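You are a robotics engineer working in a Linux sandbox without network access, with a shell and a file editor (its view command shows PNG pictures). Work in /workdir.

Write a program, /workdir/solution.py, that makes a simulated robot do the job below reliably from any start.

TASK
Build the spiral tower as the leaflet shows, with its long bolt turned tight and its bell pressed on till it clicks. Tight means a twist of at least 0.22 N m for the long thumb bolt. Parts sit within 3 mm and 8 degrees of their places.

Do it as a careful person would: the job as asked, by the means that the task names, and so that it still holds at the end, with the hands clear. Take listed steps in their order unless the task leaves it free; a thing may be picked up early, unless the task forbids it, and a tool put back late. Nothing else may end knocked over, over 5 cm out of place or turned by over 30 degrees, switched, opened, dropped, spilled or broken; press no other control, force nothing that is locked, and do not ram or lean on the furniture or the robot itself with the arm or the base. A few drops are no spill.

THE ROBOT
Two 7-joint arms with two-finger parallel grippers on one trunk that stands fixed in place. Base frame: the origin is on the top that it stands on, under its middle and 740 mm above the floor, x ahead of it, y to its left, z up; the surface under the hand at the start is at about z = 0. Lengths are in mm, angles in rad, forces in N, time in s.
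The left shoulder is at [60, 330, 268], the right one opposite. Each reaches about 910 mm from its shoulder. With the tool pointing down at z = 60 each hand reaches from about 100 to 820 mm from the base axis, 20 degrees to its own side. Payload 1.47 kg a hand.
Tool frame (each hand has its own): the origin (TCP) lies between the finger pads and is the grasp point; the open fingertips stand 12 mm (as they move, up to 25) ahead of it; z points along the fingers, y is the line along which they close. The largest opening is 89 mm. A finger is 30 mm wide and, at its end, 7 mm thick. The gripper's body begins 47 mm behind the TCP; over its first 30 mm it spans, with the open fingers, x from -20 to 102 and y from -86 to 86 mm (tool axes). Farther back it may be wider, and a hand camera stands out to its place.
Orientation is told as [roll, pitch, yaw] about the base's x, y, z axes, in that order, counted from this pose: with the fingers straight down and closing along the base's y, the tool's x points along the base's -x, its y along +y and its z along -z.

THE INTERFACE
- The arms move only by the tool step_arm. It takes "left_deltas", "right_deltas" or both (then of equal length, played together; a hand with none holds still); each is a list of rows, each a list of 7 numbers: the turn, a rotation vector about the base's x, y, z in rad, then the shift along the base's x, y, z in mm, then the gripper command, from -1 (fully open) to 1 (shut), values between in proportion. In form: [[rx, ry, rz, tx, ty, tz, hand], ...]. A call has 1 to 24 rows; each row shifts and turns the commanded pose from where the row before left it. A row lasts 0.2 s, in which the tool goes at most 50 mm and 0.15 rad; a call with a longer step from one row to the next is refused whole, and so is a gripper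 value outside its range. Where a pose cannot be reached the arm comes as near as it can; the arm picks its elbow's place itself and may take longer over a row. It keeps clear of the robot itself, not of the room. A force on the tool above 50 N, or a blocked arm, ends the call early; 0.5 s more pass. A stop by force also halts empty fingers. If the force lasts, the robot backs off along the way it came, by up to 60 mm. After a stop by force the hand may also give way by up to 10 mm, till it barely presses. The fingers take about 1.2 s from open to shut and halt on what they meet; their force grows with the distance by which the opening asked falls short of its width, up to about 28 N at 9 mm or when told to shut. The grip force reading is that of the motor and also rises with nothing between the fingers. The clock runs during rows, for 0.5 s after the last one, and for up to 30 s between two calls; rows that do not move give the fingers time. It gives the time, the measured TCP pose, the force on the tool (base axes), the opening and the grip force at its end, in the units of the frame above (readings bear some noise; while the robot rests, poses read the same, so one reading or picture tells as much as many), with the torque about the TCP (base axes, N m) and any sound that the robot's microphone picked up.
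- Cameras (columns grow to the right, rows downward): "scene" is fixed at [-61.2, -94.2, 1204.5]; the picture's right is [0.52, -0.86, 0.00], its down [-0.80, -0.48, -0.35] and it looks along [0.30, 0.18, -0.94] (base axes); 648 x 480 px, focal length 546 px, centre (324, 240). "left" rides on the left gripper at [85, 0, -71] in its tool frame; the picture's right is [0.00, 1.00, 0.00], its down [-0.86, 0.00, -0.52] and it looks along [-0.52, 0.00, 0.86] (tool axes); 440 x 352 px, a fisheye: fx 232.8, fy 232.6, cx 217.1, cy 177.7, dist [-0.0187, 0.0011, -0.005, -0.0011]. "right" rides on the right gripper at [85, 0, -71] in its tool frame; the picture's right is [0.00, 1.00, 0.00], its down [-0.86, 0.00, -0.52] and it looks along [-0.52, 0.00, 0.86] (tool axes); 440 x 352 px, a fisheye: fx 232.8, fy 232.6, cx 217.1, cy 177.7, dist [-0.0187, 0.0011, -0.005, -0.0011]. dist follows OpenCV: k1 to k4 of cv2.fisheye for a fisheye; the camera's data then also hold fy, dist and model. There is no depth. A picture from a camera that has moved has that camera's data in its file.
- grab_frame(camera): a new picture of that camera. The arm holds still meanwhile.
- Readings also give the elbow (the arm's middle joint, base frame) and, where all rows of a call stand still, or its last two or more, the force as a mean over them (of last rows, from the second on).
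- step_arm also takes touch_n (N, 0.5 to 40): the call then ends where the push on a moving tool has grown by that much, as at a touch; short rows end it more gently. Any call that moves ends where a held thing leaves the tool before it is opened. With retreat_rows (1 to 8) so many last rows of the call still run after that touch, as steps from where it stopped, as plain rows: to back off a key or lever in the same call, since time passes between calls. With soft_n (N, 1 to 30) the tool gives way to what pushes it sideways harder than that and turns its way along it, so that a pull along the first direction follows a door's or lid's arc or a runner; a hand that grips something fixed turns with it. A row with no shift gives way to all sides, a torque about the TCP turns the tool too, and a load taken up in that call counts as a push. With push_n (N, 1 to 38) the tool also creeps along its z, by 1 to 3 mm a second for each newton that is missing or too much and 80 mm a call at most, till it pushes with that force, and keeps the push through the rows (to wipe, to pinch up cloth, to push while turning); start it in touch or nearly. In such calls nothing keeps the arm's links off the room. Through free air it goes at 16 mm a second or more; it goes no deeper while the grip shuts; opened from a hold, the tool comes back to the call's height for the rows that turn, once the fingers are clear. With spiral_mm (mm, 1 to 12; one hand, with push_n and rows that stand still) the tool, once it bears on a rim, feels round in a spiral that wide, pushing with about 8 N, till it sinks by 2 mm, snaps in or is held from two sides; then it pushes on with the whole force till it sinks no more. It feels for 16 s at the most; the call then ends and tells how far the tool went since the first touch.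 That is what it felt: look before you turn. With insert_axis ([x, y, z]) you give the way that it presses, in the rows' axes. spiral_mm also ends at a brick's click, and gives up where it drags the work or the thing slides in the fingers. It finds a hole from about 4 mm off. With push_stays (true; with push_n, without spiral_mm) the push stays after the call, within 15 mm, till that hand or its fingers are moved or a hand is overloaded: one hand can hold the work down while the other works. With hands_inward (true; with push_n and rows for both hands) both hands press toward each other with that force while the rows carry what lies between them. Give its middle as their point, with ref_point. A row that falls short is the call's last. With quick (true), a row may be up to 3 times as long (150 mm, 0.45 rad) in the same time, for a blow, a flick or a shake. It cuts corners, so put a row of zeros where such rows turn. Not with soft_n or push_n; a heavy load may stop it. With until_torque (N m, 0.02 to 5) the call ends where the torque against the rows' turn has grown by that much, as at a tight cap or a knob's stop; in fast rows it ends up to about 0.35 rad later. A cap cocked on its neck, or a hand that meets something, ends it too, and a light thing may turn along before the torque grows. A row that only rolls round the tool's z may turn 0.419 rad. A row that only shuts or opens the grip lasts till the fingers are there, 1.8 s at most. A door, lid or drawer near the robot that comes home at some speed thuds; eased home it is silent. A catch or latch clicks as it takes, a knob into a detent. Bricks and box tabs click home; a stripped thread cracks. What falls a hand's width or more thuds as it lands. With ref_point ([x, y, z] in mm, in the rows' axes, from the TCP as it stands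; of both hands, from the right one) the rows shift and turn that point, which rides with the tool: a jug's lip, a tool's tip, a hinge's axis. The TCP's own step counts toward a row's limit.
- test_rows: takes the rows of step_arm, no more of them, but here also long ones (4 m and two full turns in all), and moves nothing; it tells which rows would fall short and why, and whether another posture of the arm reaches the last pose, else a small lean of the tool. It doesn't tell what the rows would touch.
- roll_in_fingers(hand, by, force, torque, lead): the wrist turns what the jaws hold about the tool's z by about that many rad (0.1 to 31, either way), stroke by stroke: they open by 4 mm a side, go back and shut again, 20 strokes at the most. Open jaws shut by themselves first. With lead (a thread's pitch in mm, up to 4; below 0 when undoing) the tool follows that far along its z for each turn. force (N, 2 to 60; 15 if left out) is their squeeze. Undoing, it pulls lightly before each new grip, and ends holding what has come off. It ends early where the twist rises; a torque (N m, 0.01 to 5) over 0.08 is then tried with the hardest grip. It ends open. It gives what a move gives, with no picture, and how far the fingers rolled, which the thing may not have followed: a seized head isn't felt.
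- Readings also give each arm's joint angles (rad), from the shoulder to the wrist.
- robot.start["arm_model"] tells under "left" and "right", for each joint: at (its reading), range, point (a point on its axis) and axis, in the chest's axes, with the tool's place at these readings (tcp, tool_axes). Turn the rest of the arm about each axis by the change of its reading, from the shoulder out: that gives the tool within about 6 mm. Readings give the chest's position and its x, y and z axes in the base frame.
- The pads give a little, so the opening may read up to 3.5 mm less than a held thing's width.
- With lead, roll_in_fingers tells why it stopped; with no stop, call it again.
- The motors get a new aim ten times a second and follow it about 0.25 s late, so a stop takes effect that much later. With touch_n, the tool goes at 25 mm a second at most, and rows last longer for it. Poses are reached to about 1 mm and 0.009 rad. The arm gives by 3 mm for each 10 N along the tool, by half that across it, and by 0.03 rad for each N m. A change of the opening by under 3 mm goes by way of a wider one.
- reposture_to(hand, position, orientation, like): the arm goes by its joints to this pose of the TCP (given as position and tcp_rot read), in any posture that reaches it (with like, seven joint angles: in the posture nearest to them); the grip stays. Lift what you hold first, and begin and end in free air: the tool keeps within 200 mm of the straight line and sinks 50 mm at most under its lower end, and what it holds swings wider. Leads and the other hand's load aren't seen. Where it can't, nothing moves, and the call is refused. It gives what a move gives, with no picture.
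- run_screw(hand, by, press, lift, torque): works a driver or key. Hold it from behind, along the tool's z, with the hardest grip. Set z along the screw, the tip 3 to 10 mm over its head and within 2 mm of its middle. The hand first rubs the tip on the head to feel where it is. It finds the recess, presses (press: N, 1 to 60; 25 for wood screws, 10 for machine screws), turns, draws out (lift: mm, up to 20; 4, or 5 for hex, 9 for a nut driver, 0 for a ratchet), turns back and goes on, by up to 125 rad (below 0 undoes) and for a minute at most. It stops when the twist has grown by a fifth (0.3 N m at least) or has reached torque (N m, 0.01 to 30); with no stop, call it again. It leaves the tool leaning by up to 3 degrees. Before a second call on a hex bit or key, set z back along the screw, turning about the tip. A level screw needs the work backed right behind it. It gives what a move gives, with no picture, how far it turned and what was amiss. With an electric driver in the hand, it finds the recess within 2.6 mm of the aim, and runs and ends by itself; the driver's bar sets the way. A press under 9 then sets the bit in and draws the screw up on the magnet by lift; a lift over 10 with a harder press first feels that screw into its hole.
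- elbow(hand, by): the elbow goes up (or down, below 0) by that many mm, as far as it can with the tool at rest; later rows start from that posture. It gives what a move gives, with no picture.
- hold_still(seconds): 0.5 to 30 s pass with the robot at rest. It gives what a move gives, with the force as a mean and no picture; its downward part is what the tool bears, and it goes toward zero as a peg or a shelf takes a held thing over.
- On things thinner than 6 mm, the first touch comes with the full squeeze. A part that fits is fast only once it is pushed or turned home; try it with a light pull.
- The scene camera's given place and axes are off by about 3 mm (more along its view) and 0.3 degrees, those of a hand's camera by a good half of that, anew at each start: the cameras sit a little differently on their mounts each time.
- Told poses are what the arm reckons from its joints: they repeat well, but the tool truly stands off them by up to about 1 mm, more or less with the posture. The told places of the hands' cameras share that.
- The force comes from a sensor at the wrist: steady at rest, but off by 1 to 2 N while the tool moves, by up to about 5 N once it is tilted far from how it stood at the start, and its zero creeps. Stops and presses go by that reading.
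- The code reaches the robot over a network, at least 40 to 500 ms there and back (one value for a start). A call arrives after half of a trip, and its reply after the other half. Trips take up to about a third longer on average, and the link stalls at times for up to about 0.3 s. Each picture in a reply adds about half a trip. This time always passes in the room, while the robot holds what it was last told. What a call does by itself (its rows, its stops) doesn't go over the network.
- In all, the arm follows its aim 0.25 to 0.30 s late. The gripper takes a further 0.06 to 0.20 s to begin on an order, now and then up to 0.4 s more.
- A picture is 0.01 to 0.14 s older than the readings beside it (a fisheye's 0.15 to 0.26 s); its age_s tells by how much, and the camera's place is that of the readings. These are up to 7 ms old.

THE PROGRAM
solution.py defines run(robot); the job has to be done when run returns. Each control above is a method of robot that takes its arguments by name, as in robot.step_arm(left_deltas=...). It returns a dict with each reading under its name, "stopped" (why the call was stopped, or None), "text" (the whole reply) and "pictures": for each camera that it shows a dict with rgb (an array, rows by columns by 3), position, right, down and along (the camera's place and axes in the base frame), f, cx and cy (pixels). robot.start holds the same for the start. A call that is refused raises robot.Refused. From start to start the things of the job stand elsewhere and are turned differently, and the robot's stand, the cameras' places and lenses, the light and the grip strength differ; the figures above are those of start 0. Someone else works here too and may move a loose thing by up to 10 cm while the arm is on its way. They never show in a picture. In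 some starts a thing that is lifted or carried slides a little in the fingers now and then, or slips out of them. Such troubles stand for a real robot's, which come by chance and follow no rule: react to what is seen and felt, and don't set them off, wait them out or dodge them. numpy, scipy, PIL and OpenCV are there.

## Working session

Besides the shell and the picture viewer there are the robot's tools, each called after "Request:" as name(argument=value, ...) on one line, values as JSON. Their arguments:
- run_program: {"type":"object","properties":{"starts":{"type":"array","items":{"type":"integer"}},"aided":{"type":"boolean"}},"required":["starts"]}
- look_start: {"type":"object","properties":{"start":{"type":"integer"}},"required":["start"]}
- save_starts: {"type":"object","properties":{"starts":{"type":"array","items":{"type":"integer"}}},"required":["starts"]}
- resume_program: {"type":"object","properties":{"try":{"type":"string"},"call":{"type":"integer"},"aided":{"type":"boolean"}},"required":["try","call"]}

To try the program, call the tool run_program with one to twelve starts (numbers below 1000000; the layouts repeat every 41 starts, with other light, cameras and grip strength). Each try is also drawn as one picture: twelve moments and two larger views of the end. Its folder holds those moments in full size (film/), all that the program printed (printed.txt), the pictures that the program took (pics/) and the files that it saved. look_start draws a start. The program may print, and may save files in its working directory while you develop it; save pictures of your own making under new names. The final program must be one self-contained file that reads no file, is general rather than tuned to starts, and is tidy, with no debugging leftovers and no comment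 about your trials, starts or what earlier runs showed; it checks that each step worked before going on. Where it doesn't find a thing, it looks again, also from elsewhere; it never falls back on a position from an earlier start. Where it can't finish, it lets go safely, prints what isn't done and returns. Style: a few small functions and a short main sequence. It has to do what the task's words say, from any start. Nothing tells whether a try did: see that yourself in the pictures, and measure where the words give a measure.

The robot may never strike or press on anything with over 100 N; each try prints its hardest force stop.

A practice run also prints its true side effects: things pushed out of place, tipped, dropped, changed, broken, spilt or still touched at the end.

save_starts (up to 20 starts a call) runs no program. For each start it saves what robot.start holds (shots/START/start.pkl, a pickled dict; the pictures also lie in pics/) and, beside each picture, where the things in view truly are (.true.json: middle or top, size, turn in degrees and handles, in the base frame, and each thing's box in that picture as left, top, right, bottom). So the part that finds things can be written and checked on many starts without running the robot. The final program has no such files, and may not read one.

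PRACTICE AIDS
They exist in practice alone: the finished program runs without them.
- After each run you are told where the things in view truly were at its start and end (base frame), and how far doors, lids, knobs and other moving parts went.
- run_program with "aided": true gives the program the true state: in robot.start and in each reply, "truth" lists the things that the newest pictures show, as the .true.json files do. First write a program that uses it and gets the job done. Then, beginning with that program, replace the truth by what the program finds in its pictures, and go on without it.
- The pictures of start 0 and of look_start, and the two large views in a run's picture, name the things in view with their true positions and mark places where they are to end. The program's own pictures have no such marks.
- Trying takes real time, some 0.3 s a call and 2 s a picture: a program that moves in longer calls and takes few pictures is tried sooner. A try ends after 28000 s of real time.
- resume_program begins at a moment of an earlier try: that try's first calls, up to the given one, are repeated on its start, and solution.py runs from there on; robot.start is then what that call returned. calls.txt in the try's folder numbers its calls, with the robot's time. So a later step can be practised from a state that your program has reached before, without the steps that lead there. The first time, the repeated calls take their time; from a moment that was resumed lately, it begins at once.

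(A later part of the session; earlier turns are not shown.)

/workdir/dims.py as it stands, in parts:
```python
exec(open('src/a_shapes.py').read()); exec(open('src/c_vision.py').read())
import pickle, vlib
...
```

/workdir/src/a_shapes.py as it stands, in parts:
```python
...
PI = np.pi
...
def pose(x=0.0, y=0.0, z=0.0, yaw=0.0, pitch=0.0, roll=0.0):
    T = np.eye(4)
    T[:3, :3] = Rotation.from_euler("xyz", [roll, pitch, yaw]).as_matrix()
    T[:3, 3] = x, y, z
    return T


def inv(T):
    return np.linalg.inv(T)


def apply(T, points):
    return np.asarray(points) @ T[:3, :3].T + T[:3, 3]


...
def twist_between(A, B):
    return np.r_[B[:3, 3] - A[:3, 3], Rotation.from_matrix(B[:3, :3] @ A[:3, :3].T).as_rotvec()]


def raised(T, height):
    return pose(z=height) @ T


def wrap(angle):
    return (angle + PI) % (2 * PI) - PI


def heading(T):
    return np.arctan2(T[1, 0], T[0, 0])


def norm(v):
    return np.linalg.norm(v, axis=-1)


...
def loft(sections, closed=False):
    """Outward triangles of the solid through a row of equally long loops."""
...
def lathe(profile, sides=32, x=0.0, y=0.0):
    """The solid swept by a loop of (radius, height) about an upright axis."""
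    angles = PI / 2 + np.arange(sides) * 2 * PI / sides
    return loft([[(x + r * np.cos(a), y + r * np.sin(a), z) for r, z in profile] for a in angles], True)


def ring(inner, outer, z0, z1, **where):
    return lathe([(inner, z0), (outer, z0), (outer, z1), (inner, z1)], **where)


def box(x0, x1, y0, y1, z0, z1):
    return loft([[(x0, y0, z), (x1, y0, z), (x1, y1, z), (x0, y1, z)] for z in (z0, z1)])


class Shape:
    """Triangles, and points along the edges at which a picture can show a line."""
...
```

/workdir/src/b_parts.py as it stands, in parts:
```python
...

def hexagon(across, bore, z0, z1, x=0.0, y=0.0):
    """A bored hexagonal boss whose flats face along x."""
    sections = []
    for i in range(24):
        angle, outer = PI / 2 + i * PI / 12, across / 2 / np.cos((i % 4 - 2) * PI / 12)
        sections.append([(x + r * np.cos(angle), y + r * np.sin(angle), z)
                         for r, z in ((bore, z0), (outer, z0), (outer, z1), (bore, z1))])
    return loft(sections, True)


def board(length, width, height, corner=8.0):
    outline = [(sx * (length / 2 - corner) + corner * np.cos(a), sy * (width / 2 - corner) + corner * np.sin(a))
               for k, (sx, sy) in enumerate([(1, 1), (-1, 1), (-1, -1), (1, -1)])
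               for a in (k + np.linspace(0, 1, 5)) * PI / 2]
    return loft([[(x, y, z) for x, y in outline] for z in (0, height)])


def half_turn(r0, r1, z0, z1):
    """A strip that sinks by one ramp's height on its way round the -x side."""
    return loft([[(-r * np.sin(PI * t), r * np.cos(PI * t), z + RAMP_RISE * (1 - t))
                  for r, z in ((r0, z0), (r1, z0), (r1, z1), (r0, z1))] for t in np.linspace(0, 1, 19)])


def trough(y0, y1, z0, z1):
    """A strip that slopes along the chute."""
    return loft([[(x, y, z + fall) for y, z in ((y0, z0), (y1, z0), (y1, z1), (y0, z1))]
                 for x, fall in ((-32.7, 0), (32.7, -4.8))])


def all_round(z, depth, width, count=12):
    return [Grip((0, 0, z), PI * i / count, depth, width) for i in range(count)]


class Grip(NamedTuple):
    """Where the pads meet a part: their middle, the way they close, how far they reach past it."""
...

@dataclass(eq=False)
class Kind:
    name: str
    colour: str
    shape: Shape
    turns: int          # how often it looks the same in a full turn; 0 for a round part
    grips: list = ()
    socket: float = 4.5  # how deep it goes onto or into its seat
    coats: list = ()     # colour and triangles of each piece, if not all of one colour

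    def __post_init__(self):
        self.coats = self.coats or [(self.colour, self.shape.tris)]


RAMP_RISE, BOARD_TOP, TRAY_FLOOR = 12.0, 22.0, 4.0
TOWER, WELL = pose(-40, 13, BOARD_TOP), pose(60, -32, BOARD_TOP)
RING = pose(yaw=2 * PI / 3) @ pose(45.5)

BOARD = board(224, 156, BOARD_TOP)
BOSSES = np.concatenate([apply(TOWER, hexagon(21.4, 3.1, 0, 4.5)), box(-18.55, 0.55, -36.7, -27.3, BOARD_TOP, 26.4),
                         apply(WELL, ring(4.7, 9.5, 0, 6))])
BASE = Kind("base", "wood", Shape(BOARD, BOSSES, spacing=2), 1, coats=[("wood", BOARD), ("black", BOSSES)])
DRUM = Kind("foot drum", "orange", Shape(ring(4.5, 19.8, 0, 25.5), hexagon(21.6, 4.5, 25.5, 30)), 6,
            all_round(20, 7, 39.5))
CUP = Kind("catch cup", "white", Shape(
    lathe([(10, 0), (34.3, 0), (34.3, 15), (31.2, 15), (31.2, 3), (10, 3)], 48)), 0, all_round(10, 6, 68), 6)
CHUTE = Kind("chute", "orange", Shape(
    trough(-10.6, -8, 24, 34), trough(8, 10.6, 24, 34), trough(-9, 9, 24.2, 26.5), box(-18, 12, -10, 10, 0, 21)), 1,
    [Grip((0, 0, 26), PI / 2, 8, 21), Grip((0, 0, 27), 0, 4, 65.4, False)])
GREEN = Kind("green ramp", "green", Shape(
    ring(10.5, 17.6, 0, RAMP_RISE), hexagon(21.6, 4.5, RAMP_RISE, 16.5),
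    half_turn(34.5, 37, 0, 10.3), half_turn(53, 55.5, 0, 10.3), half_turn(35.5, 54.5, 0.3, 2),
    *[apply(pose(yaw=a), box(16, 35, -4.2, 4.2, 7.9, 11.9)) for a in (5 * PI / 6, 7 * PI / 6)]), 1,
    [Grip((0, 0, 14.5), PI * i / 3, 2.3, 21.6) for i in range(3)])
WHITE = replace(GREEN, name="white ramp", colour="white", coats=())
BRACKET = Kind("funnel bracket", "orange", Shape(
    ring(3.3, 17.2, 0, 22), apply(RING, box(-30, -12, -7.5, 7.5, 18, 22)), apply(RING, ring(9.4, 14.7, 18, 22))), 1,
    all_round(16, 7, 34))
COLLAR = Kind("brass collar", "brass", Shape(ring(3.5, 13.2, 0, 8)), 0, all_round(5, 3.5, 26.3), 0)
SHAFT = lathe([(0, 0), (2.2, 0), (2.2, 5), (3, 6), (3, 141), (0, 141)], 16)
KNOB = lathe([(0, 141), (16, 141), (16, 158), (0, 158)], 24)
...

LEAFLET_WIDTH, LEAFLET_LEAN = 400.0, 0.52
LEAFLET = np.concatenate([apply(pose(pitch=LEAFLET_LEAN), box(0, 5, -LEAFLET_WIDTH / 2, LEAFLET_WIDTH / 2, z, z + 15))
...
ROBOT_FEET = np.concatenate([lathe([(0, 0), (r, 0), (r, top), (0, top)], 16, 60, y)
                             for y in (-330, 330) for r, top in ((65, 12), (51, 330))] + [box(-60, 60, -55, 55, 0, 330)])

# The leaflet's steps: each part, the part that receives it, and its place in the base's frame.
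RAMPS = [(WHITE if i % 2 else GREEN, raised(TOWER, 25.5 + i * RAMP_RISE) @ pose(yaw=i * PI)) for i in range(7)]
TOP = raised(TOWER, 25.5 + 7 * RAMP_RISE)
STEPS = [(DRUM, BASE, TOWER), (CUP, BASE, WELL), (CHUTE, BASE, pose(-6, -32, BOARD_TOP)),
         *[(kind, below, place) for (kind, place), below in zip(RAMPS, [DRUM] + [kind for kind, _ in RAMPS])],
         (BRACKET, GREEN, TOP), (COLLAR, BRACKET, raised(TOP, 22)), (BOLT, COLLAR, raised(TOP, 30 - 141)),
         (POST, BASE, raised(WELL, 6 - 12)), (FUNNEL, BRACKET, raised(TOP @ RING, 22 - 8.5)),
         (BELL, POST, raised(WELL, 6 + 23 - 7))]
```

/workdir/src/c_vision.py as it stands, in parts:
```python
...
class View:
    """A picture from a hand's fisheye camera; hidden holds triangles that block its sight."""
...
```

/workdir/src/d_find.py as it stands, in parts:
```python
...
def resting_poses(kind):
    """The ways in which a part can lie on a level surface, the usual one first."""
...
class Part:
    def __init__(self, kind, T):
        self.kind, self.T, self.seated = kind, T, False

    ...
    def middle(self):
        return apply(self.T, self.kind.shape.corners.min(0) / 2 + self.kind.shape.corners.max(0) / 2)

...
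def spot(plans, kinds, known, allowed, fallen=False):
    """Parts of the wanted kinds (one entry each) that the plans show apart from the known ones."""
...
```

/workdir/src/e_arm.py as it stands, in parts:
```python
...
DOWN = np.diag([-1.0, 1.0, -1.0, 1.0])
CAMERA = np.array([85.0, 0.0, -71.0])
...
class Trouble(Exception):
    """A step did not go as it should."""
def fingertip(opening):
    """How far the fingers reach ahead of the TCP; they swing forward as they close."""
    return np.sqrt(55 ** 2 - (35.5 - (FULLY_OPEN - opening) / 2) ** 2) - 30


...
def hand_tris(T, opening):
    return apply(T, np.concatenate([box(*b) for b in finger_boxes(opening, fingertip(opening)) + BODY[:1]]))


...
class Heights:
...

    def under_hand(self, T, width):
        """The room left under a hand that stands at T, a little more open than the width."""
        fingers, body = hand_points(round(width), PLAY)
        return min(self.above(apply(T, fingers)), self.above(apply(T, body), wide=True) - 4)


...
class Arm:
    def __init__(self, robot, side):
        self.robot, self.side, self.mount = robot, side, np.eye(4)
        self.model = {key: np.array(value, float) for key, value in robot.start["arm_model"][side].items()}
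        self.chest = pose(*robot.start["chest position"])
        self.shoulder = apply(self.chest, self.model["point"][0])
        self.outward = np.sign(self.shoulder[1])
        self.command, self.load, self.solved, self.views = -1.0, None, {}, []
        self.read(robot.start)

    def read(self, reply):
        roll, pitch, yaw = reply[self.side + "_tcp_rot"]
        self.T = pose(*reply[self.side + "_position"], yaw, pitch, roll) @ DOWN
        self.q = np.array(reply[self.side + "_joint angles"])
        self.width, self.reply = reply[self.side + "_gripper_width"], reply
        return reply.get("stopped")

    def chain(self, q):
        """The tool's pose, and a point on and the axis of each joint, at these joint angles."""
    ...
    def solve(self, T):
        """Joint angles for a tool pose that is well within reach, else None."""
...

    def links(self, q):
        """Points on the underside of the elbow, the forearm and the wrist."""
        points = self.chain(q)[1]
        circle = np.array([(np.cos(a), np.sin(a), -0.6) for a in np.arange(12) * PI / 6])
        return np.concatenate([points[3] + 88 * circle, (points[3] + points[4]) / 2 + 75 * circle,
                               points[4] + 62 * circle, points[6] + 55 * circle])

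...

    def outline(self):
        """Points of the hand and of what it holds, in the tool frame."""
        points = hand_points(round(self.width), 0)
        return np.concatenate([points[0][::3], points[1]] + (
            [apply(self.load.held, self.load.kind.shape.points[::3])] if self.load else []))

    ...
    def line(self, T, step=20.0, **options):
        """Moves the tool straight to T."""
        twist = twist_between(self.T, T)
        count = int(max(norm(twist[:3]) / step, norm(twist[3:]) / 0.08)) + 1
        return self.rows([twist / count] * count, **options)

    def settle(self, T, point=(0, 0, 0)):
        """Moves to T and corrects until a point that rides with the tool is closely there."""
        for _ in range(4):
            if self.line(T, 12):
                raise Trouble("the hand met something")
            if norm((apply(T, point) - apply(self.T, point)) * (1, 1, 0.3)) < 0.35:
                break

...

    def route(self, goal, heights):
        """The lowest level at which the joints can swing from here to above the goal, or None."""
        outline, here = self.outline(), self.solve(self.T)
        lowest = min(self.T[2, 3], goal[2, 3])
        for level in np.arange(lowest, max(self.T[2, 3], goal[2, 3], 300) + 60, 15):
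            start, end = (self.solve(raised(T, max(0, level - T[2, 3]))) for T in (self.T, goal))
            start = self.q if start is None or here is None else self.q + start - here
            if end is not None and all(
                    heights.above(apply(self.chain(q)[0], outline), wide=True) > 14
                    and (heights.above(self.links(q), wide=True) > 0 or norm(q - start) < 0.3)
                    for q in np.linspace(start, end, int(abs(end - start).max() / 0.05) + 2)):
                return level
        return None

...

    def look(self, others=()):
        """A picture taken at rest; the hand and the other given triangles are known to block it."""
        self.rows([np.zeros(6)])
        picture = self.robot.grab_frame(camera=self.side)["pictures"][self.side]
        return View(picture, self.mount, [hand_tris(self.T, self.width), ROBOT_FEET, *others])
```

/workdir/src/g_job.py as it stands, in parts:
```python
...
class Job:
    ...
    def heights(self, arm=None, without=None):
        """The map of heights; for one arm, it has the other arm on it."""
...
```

View /workdir/tmp/k.png

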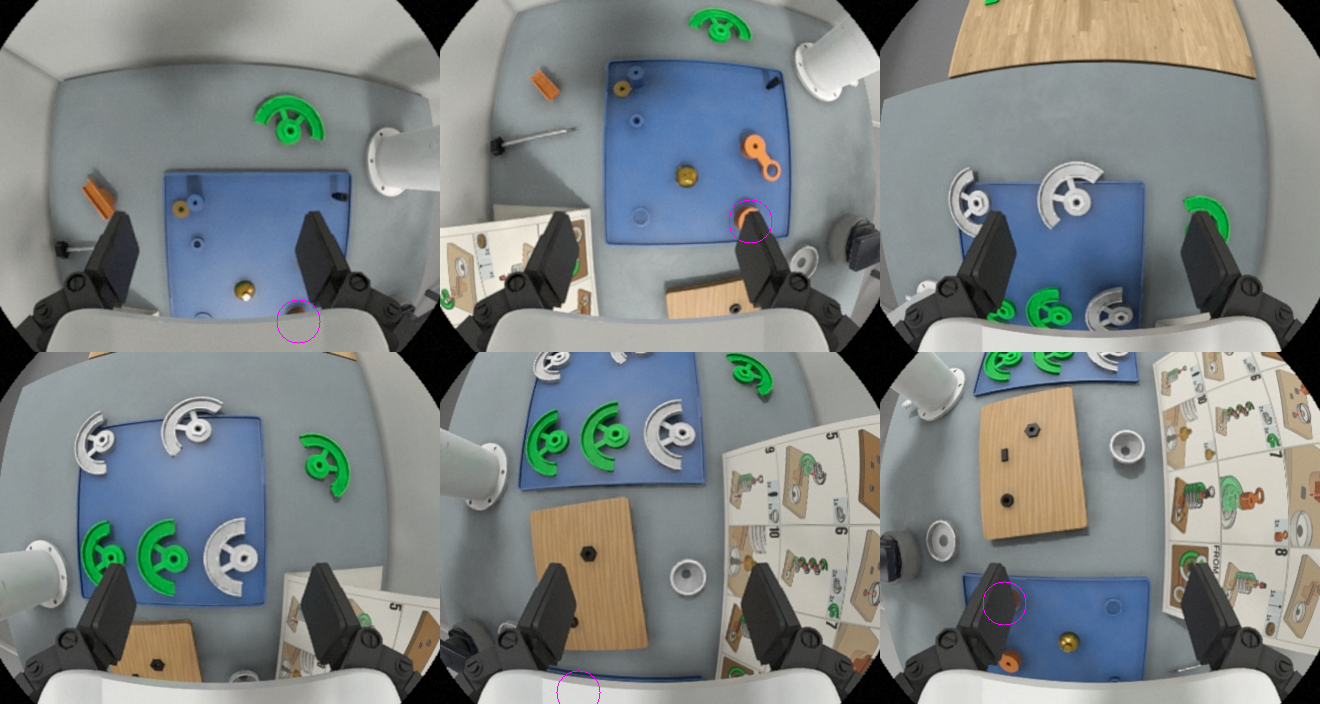

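```bash
cd /workdir && python - <<'E'
s=open('src/b_parts.py').read()
a=s.index('def hexagon'); b=s.index('def board')
s=s[:a]+'''def boss(bore, z):
    """A bored and chamfered hexagon, 6 high and 22 across the flats, which face along x."""
    sections = []
    for i in range(24):
        angle, swell = PI / 2 + i * PI / 12, 1 / np.cos((i % 4 - 2) * PI / 12)
        profile = (bore, 0), (11 * swell, 0), (11 * swell, 4.7), (9.8 * swell, 5.9), (bore + 1.2, 5.9), (bore, 4.7)
        sections.append([(r * np.cos(angle), r * np.sin(angle), z + up) for r, up in profile])
    return loft(sections, True)


def star(z0, z1):
    """The bolt's knob, with two of its six lobes along y."""
    outline = [(r, PI / 2 + i * PI / 3 + turn) for i in range(6) for r, turn in ((16.8, -0.1), (16.8, 0.1), (13.6, PI / 6))]
    return loft([[(0, 0, z) if axis else (r * np.cos(a), r * np.sin(a), z)
                  for axis, z in ((True, z0), (False, z0), (False, z1), (True, z1))] for r, a in outline], True)


'''+s[b:]
a=s.index('@dataclass')
s=s[:a]+'''@dataclass(eq=False)
class Kind:
    name: str
    colour: str
    shape: Shape
    turns: int           # how often it looks the same in a full turn; 0 if its turn does not matter
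    grips: list = ()
    socket: float = 6.0  # how deep it goes onto or into its seat
    coats: list = ()     # colour and triangles of each piece, if not all of one colour
    push: float = 14.0   # the force with which it is seated

    def __post_init__(self):
        self.coats = self.coats or [(self.colour, self.shape.tris)]


RAMP_RISE, BOARD_TOP, TRAY_FLOOR, BOLT_LENGTH = 12.0, 22.0, 4.0, 141.5
TOWER, WELL = pose(-40, 13, BOARD_TOP), pose(60, -32, BOARD_TOP)
RING = pose(yaw=2 * PI / 3) @ pose(45)

BOARD = board(224, 156, BOARD_TOP)
BOSSES = np.concatenate([apply(TOWER, boss(2.6, 0)), box(-18.7, 0.7, -36.8, -27.2, BOARD_TOP, BOARD_TOP + 5),
                         apply(WELL, ring(4.7, 9.5, 0, 6))])
BASE = Kind("base", "wood", Shape(BOARD, BOSSES, spacing=2), 1, coats=[("wood", BOARD), ("black", BOSSES)])
DRUM = Kind("foot drum", "orange", Shape(ring(4.4, 20, 0, 24), boss(4.4, 24)), 6, all_round(18, 8, 39.5))
CUP = Kind("catch cup", "white", Shape(
    lathe([(10, 0), (34.4, 0), (34.4, 15), (31.2, 15), (31.2, 3), (10, 3)], 48)), 0, all_round(10, 6, 68.5))
CHUTE = Kind("chute", "orange", Shape(
    trough(-10.6, -8, 24, 34), trough(8, 10.6, 24, 34), trough(-9, 9, 24.2, 26.5), box(-18, 12, -10, 10, 0, 21)), 1,
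    [Grip((-3, 0, 24), PI / 2, 9, 21), Grip((0, 0, 27), 0, 4, 65.4, False)])
GREEN = Kind("green ramp", "green", Shape(
    ring(4.4, 18, 0, RAMP_RISE), boss(4.4, RAMP_RISE),
    half_turn(34.7, 37.2, 0.3, 10), half_turn(53.2, 55.3, 0.3, 10), half_turn(35.5, 54.5, 0.5, 2),
    *[apply(pose(yaw=a), box(17, 35, -4.3, 4.3, 8.5, 11.9)) for a in (5 * PI / 6, 7 * PI / 6)]), 1,
    [Grip((0, 0, 15), PI * i / 3, 2.8, 22) for i in range(3)])
WHITE = replace(GREEN, name="white ramp", colour="white", coats=())
BRACKET = Kind("funnel bracket", "orange", Shape(
    ring(3.4, 17.1, 0, 22), apply(RING, box(-30, -12, -8, 8, 17, 21.9)),
    apply(RING, lathe([(9.3, 16), (15, 16), (15, 22), (10.4, 22), (9.3, 20.9)]))), 1, all_round(15, 7, 34))
COLLAR = Kind("brass collar", "brass", Shape(ring(3.7, 13.3, 0, 8)), 0, all_round(5, 3.5, 26.3), 0, push=4)
SHAFT, KNOB = lathe([(0, 0), (2, 0), (2.7, 1.5), (2.7, BOLT_LENGTH), (0, BOLT_LENGTH)], 16), star(BOLT_LENGTH, 158)
BOLT = Kind("thumb bolt", "black", Shape(SHAFT, KNOB), 0, [Grip((0, 0, 150), PI / 2, 11, 33)], BOLT_LENGTH,
            [("black", KNOB), ("steel", SHAFT)], push=4)
POST = Kind("bell post", "black", Shape(lathe(
    [(0, 0), (3.7, 0), (4.4, 0.8), (4.4, 12.7), (6.6, 12.7), (6.6, 35), (2.6, 35), (2.6, 42.3), (0, 42.3)], 24)), 0,
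    all_round(29, 6, 13.5), 12.7, push=10)
FUNNEL = Kind("funnel", "white", Shape(
    lathe([(6.8, 0), (8.8, 0), (8.8, 8), (24.4, 23), (24.4, 32.3), (21, 32.3), (21, 24), (6.8, 9)])), 0,
    all_round(28, 5, 48.5), 8, [("white", ring(17, 24, 26, 32))], push=8)
BELL = Kind("bell", "brass", Shape(lathe(
    [(0, 7.7), (6.6, 7.7), (6.6, 15), (15.3, 5), (15.3, 0), (16.6, 0), (16.5, 5), (15.9, 9.5), (13.8, 13.5), (9.7, 17),
     (5.9, 18.5), (5.9, 29.5), (0, 29.5)])), 0, all_round(25, 5.5, 12.2), 7, push=30)
KINDS = [BASE, *[GREEN] * 4, *[WHITE] * 3, CUP, FUNNEL, DRUM, CHUTE, BRACKET, COLLAR, BELL, BOLT, POST]

'''+s[s.index('LEAFLET_WIDTH, LEAFLET_LEAN'):]
s=s.replace('25.5 + i *','24 + i *').replace('25.5 + 7 *','24 + 7 *').replace('30 - 141)','30 - BOLT_LENGTH)').replace('raised(WELL, 6 - 12))','raised(WELL, 6 - 12.7))').replace('6 + 23 - 7)','6 + 22.3 - 7.7)')
s=s.replace("[box(-60, 60, -55, 55, 0, 330)])","[box(-70, 55, -50, 50, 0, 330)])")
open('src/b_parts.py','w').write(s)

s=open('src/e_arm.py').read()
a=s.index('    def links(self, q):'); b=s.index('    def outline(self):')
s=s[:a]+'''    def balls(self, q):
        """Centres and radii of balls that enclose the arm, from the shoulder to the camera."""
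        T, at, _ = self.chain(q)
        centres = [at[0], (at[0] + at[2]) / 2, at[3], (at[3] + at[4]) / 2, at[4], at[6], *apply(T, [(0, 0, -70), CAMERA])]
        return np.array(centres), np.array([118, 110, 88, 75, 62, 55, 80, 35])

    def clear(self, q, heights):
        """Whether elbow, forearm and wrist are clear of the room, and the whole arm of the other one at its home."""
        (centres, radii), (others, their_radii) = self.balls(q), self.neighbour
        rim = np.array([(np.cos(a), np.sin(a), -0.6) for a in np.arange(12) * PI / 6])
        return (heights.above(centres[2:6, None] + radii[2:6, None, None] * rim, wide=True) > 0
                and np.all(norm(centres[:, None] - others) > radii[:, None] + their_radii))

    def reaches(self, T, heights, rise=0):
        """Whether the arm can hold the tool at T and at a rise above it."""
        postures = (self.solve(raised(T, z)) for z in {0, rise})
        return all(q is not None and self.clear(q, heights) for q in postures)

'''+s[b:]
a=s.index('    def route(self, goal'); b=s.index('    def look(self')
s=s[:a]+'''    def level(self, start, goal, heights):
        """The lowest level at which the joints can swing from above one pose to above another, or None."""
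        outline = self.outline()
        for level in np.arange(min(start[2, 3], goal[2, 3]), max(start[2, 3], goal[2, 3], 330) + 60, 15):
            first, last = (self.solve(at_least(T, level)) for T in (start, goal))
            if start is self.T:
                first = self.q if first is None or self.solve(start) is None else self.q + first - self.solve(start)
            if first is not None and last is not None and all(
                    heights.passes(apply(self.chain(q)[0], outline)) and (self.clear(q, heights) or norm(q - first) < 0.4)
                    for q in np.linspace(first, last, int(abs(last - first).max() / 0.05) + 2)):
                return level
        return None

    def swing(self, goal, level):
        """Up, across by the joints and down: the elbow then stays where the plan has it."""
        above = at_least(goal, level)
        if level > self.T[2, 3] + 2:
            self.move(at_least(self.T, level))
        try:
            stopped = self.read(self.robot.reposture_to(
                hand=self.side, position=above[:3, 3].tolist(), like=self.solve(above).tolist(),
                orientation=Rotation.from_matrix((above @ DOWN)[:3, :3]).as_euler("xyz").tolist()))
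        except self.robot.Refused as refusal:
            stopped = str(refusal)
        if stopped:
            raise Trouble(stopped)
        if level > goal[2, 3] + 2:
            self.move(goal)

    def go(self, goal, heights):
        """Travels to a pose, directly or by way of a place nearer to the shoulder."""
        detours = [[pose(*self.shoulder[:2], z, bearing) @ pose(reach, yaw=PI) @ DOWN]
                   for z, reach, bearing in itertools.product((200, 320), (380, 290), (0, 0.5, -0.5, 1, -1))]
        for stops in [[]] + detours:
            levels = []
            for start, stop in zip([self.T] + stops, stops + [goal]):
                levels.append(None if None in levels else self.level(start, stop, heights))
            if None not in levels:
                for stop, level in zip(stops + [goal], levels):
                    self.swing(stop, level)
                return
        raise Trouble("there is no clear way")

'''+s[b:]
s=s.replace('''    def settle(self, T, point=(0, 0, 0)):
        """Moves to T and corrects until a point that rides with the tool is closely there."""
        for _ in range(4):
            if self.line(T, 12):
                raise Trouble("the hand met something")
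''','''    def move(self, T, step=25.0, **options):
        """Moves the tool straight to T through what should be free air."""
        stopped = self.line(T, step, **options)
        if stopped or norm(self.T[:3, 3] - T[:3, 3]) > 6:
            raise Trouble(stopped or "the hand fell short")

    def settle(self, T, point=(0, 0, 0)):
        """Moves to T and corrects until a point that rides with the tool is closely there."""
        for _ in range(4):
            self.move(T, 12)
''')
s=s.replace('''        self.command, self.load, self.solved, self.views = -1.0, None, {}, []
''','''        self.home = pose(*self.shoulder[:2], 550) @ pose(260, yaw=PI) @ DOWN
        self.command, self.load, self.neighbour, self.solved, self.views = -1.0, None, None, {}, []
''')
s=s.replace('''    def under_hand(self, T, width):''','''    def passes(self, points):
        """Whether these points are high enough to travel, also over a loose part that was moved unseen."""
        return self.above(points, wide=True) > 14 and points[:, 2].min() > 45

    def under_hand(self, T, width):''')
s=s.replace('''        return View(picture, self.mount, [hand_tris(self.T, self.width), ROBOT_FEET, *others])''','''        return View(picture, self.mount, [hand_tris(self.T, self.width), ROBOT_FEET, *others])''')
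open('src/e_arm.py','w').write(s)
s=open('src/a_shapes.py').read()
s=s.replace('''def wrap(angle):''','''def at_least(T, level):
    return raised(T, max(0, level - T[2, 3]))


def wrap(angle):''')
open('src/a_shapes.py','w').write(s)
E
cat > src/f_plan.py <<'E'


# ---------------------------------------------------------------- choosing grips

LOOK_HEIGHT, HOVER = 70.0, 24.0
LEANS = np.radians([0, 15, -15, 25, -25, 35, -35, 45, -45, 60, -60, 75, -75, 90, -90])


class Move(NamedTuple):
    cost: float
    arm: Arm
    hold: np.ndarray    # the tool's pose in the part's frame
    width: float
    fits: bool          # whether the part can go onto its seat in this grip
    goal: np.ndarray = None


def seats_well(kind, hold):
    """Most parts are seated with an upright hand; the bolt with a leaning one whose camera sees its tip."""
    lean = np.arctan2(hold[2, 0], -hold[2, 2])
    return -0.85 < lean < -0.55 if kind is BOLT else abs(lean) < 0.1


def holds(part, heights):
    """(cost, hold, width, fits) for each way in which a hand could close on the part as it lies."""
    for grip, flip, lean in itertools.product(part.kind.grips, (0, PI), LEANS):
        turn = pose(*grip.point, grip.angle - PI / 2 + flip, lean) @ DOWN
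        slopes = (part.T @ turn)[2, :3]
        tilt = np.arccos(np.clip(-slopes[2], -1, 1))
        if tilt > 0.95 or abs(slopes[1]) > 0.45:
            continue
        for side in (0, 7, 12) if tilt > 0.2 else (0,):
            T = part.T @ turn @ pose(side * np.sign(slopes[0]), 0, grip.depth - fingertip(grip.width))
            lift = max(0, 0.2 - heights.under_hand(T, grip.width))
            x, _, z = apply(inv(raised(T, lift)) @ part.T, grip.point)
            if abs(x) < 13.5 and fingertip(grip.width) - z > min(1.5, grip.depth - 1):
                cost = 2 * tilt + 2 * lift / grip.depth + side / 20 + (not grip.fits) / 2
                yield cost, inv(part.T) @ raised(T, lift), grip.width, grip.fits and seats_well(part.kind, turn)
                break


def strain(arm, T):
    """How awkward a pose is for the arm."""
    q = arm.solve(T)
    return max(0, abs(q[6]) - 2.2) + 2 * max(0, 1.1 - q[3], q[3] - 2.9) + abs(q[4]) / 2 + abs(q[0]) / 4


def pickups(part, arms, heights):
    """The moves that pick the part up, best first; those like one that has failed come later."""
    options = []
    for (cost, hold, width, fits), arm in itertools.product(holds(part, heights), arms):
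        T = part.T @ hold
        if arm.reaches(T, heights, LOOK_HEIGHT):
            away = twist_between(arm.T, raised(T, LOOK_HEIGHT))
            cost += strain(arm, T) + min(norm(away[:3]) / 60 + 2 * norm(away[3:]), 0.7)
            cost += sum(0.4 + (norm(twist_between(hold, old.hold)[3:]) < 0.6) for old in part.failed if old.arm is arm)
            options.append(Move(cost, arm, hold, width, fits))
    return sorted(options, key=lambda move: move.cost)


def deliveries(move, goals, heights, rise):
    """The move, completed by each of the goals at which its hand can let go."""
    for goal in goals:
        T = goal @ move.hold
        if move.arm.reaches(T, heights, rise):
            room = heights.under_hand(T, move.width)
            turn = abs(move.arm.solve(T)[6] - move.arm.q[6]) / 8 if move.arm.load else 0
            if room > 0:
                yield move._replace(cost=move.cost + strain(move.arm, T) + turn + max(0, 1 - room / 8), goal=goal)


def best_seating(move, kind, seat, heights):
    """The move, completed by the best of the turns in which the part suits its seat; or None."""
    count = kind.turns or 24
    goals = [seat @ pose(yaw=2 * PI * i / count) for i in range(count)]
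    return cheapest(deliveries(move, goals, heights, kind.socket + HOVER))


def cheapest(moves):
    return min(filter(None, moves), key=lambda move: move.cost, default=None)


def direct_move(part, seat, arms, heights, cleared):
    """The best move that takes the part straight to its seat, or None; cleared is the map without the part."""
    best = None
    for move in pickups(part, arms, heights):
        if move.fits and (best is None or move.cost < best.cost):
            best = cheapest([best, best_seating(move, part.kind, seat, cleared)])
    return best


def free_places(part, heights, rest):
    """Poses in which the part would rest on a bare level patch, the nearest to the arms' best reach first."""
    rest = pose(*-apply(rest, part.kind.shape.corners.mean(0))[:2]) @ rest
    points = apply(rest, part.kind.shape.points[::2])
    spots = itertools.product(range(212, 521, 28), range(-560, 561, 28))
    for x, y in sorted(spots, key=lambda spot: norm(spot - part.middle[:2]) + 2 * abs(spot[0] - 370) + abs(spot[1])):
        for yaw in np.arange(8) * PI / 4 + heading(part.T @ inv(rest)):
            floor = heights.at(apply(pose(x, y, 0, yaw), points), wide=True)
            if floor.max() < TRAY_FLOOR + 0.1 and np.ptp(floor) < 0.1:
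                yield pose(x, y, floor[0], yaw) @ rest


def staging_move(part, seat, arms, heights, cleared):
    """A move that lays the part where it can be taken to its seat, or None."""
    moves = pickups(part, arms, heights)[:40]
    for place in itertools.islice(free_places(part, cleared, resting_poses(part.kind)[0]), 1500):
        best = cheapest(done for move in moves for done in deliveries(move, [place], cleared, HOVER + 30))
        if best and direct_move(Part(part.kind, place), seat, arms, cleared, cleared):
            return best._replace(fits=False)
    return None
E
python - <<'E'
s=open('/workdir/src/d_find.py').read()
s=s.replace("self.kind, self.T, self.seated = kind, T, False","self.kind, self.T, self.seated, self.failed = kind, T, False, []")
open('/workdir/src/d_find.py','w').write(s)
E
```

```text
(no output)
```

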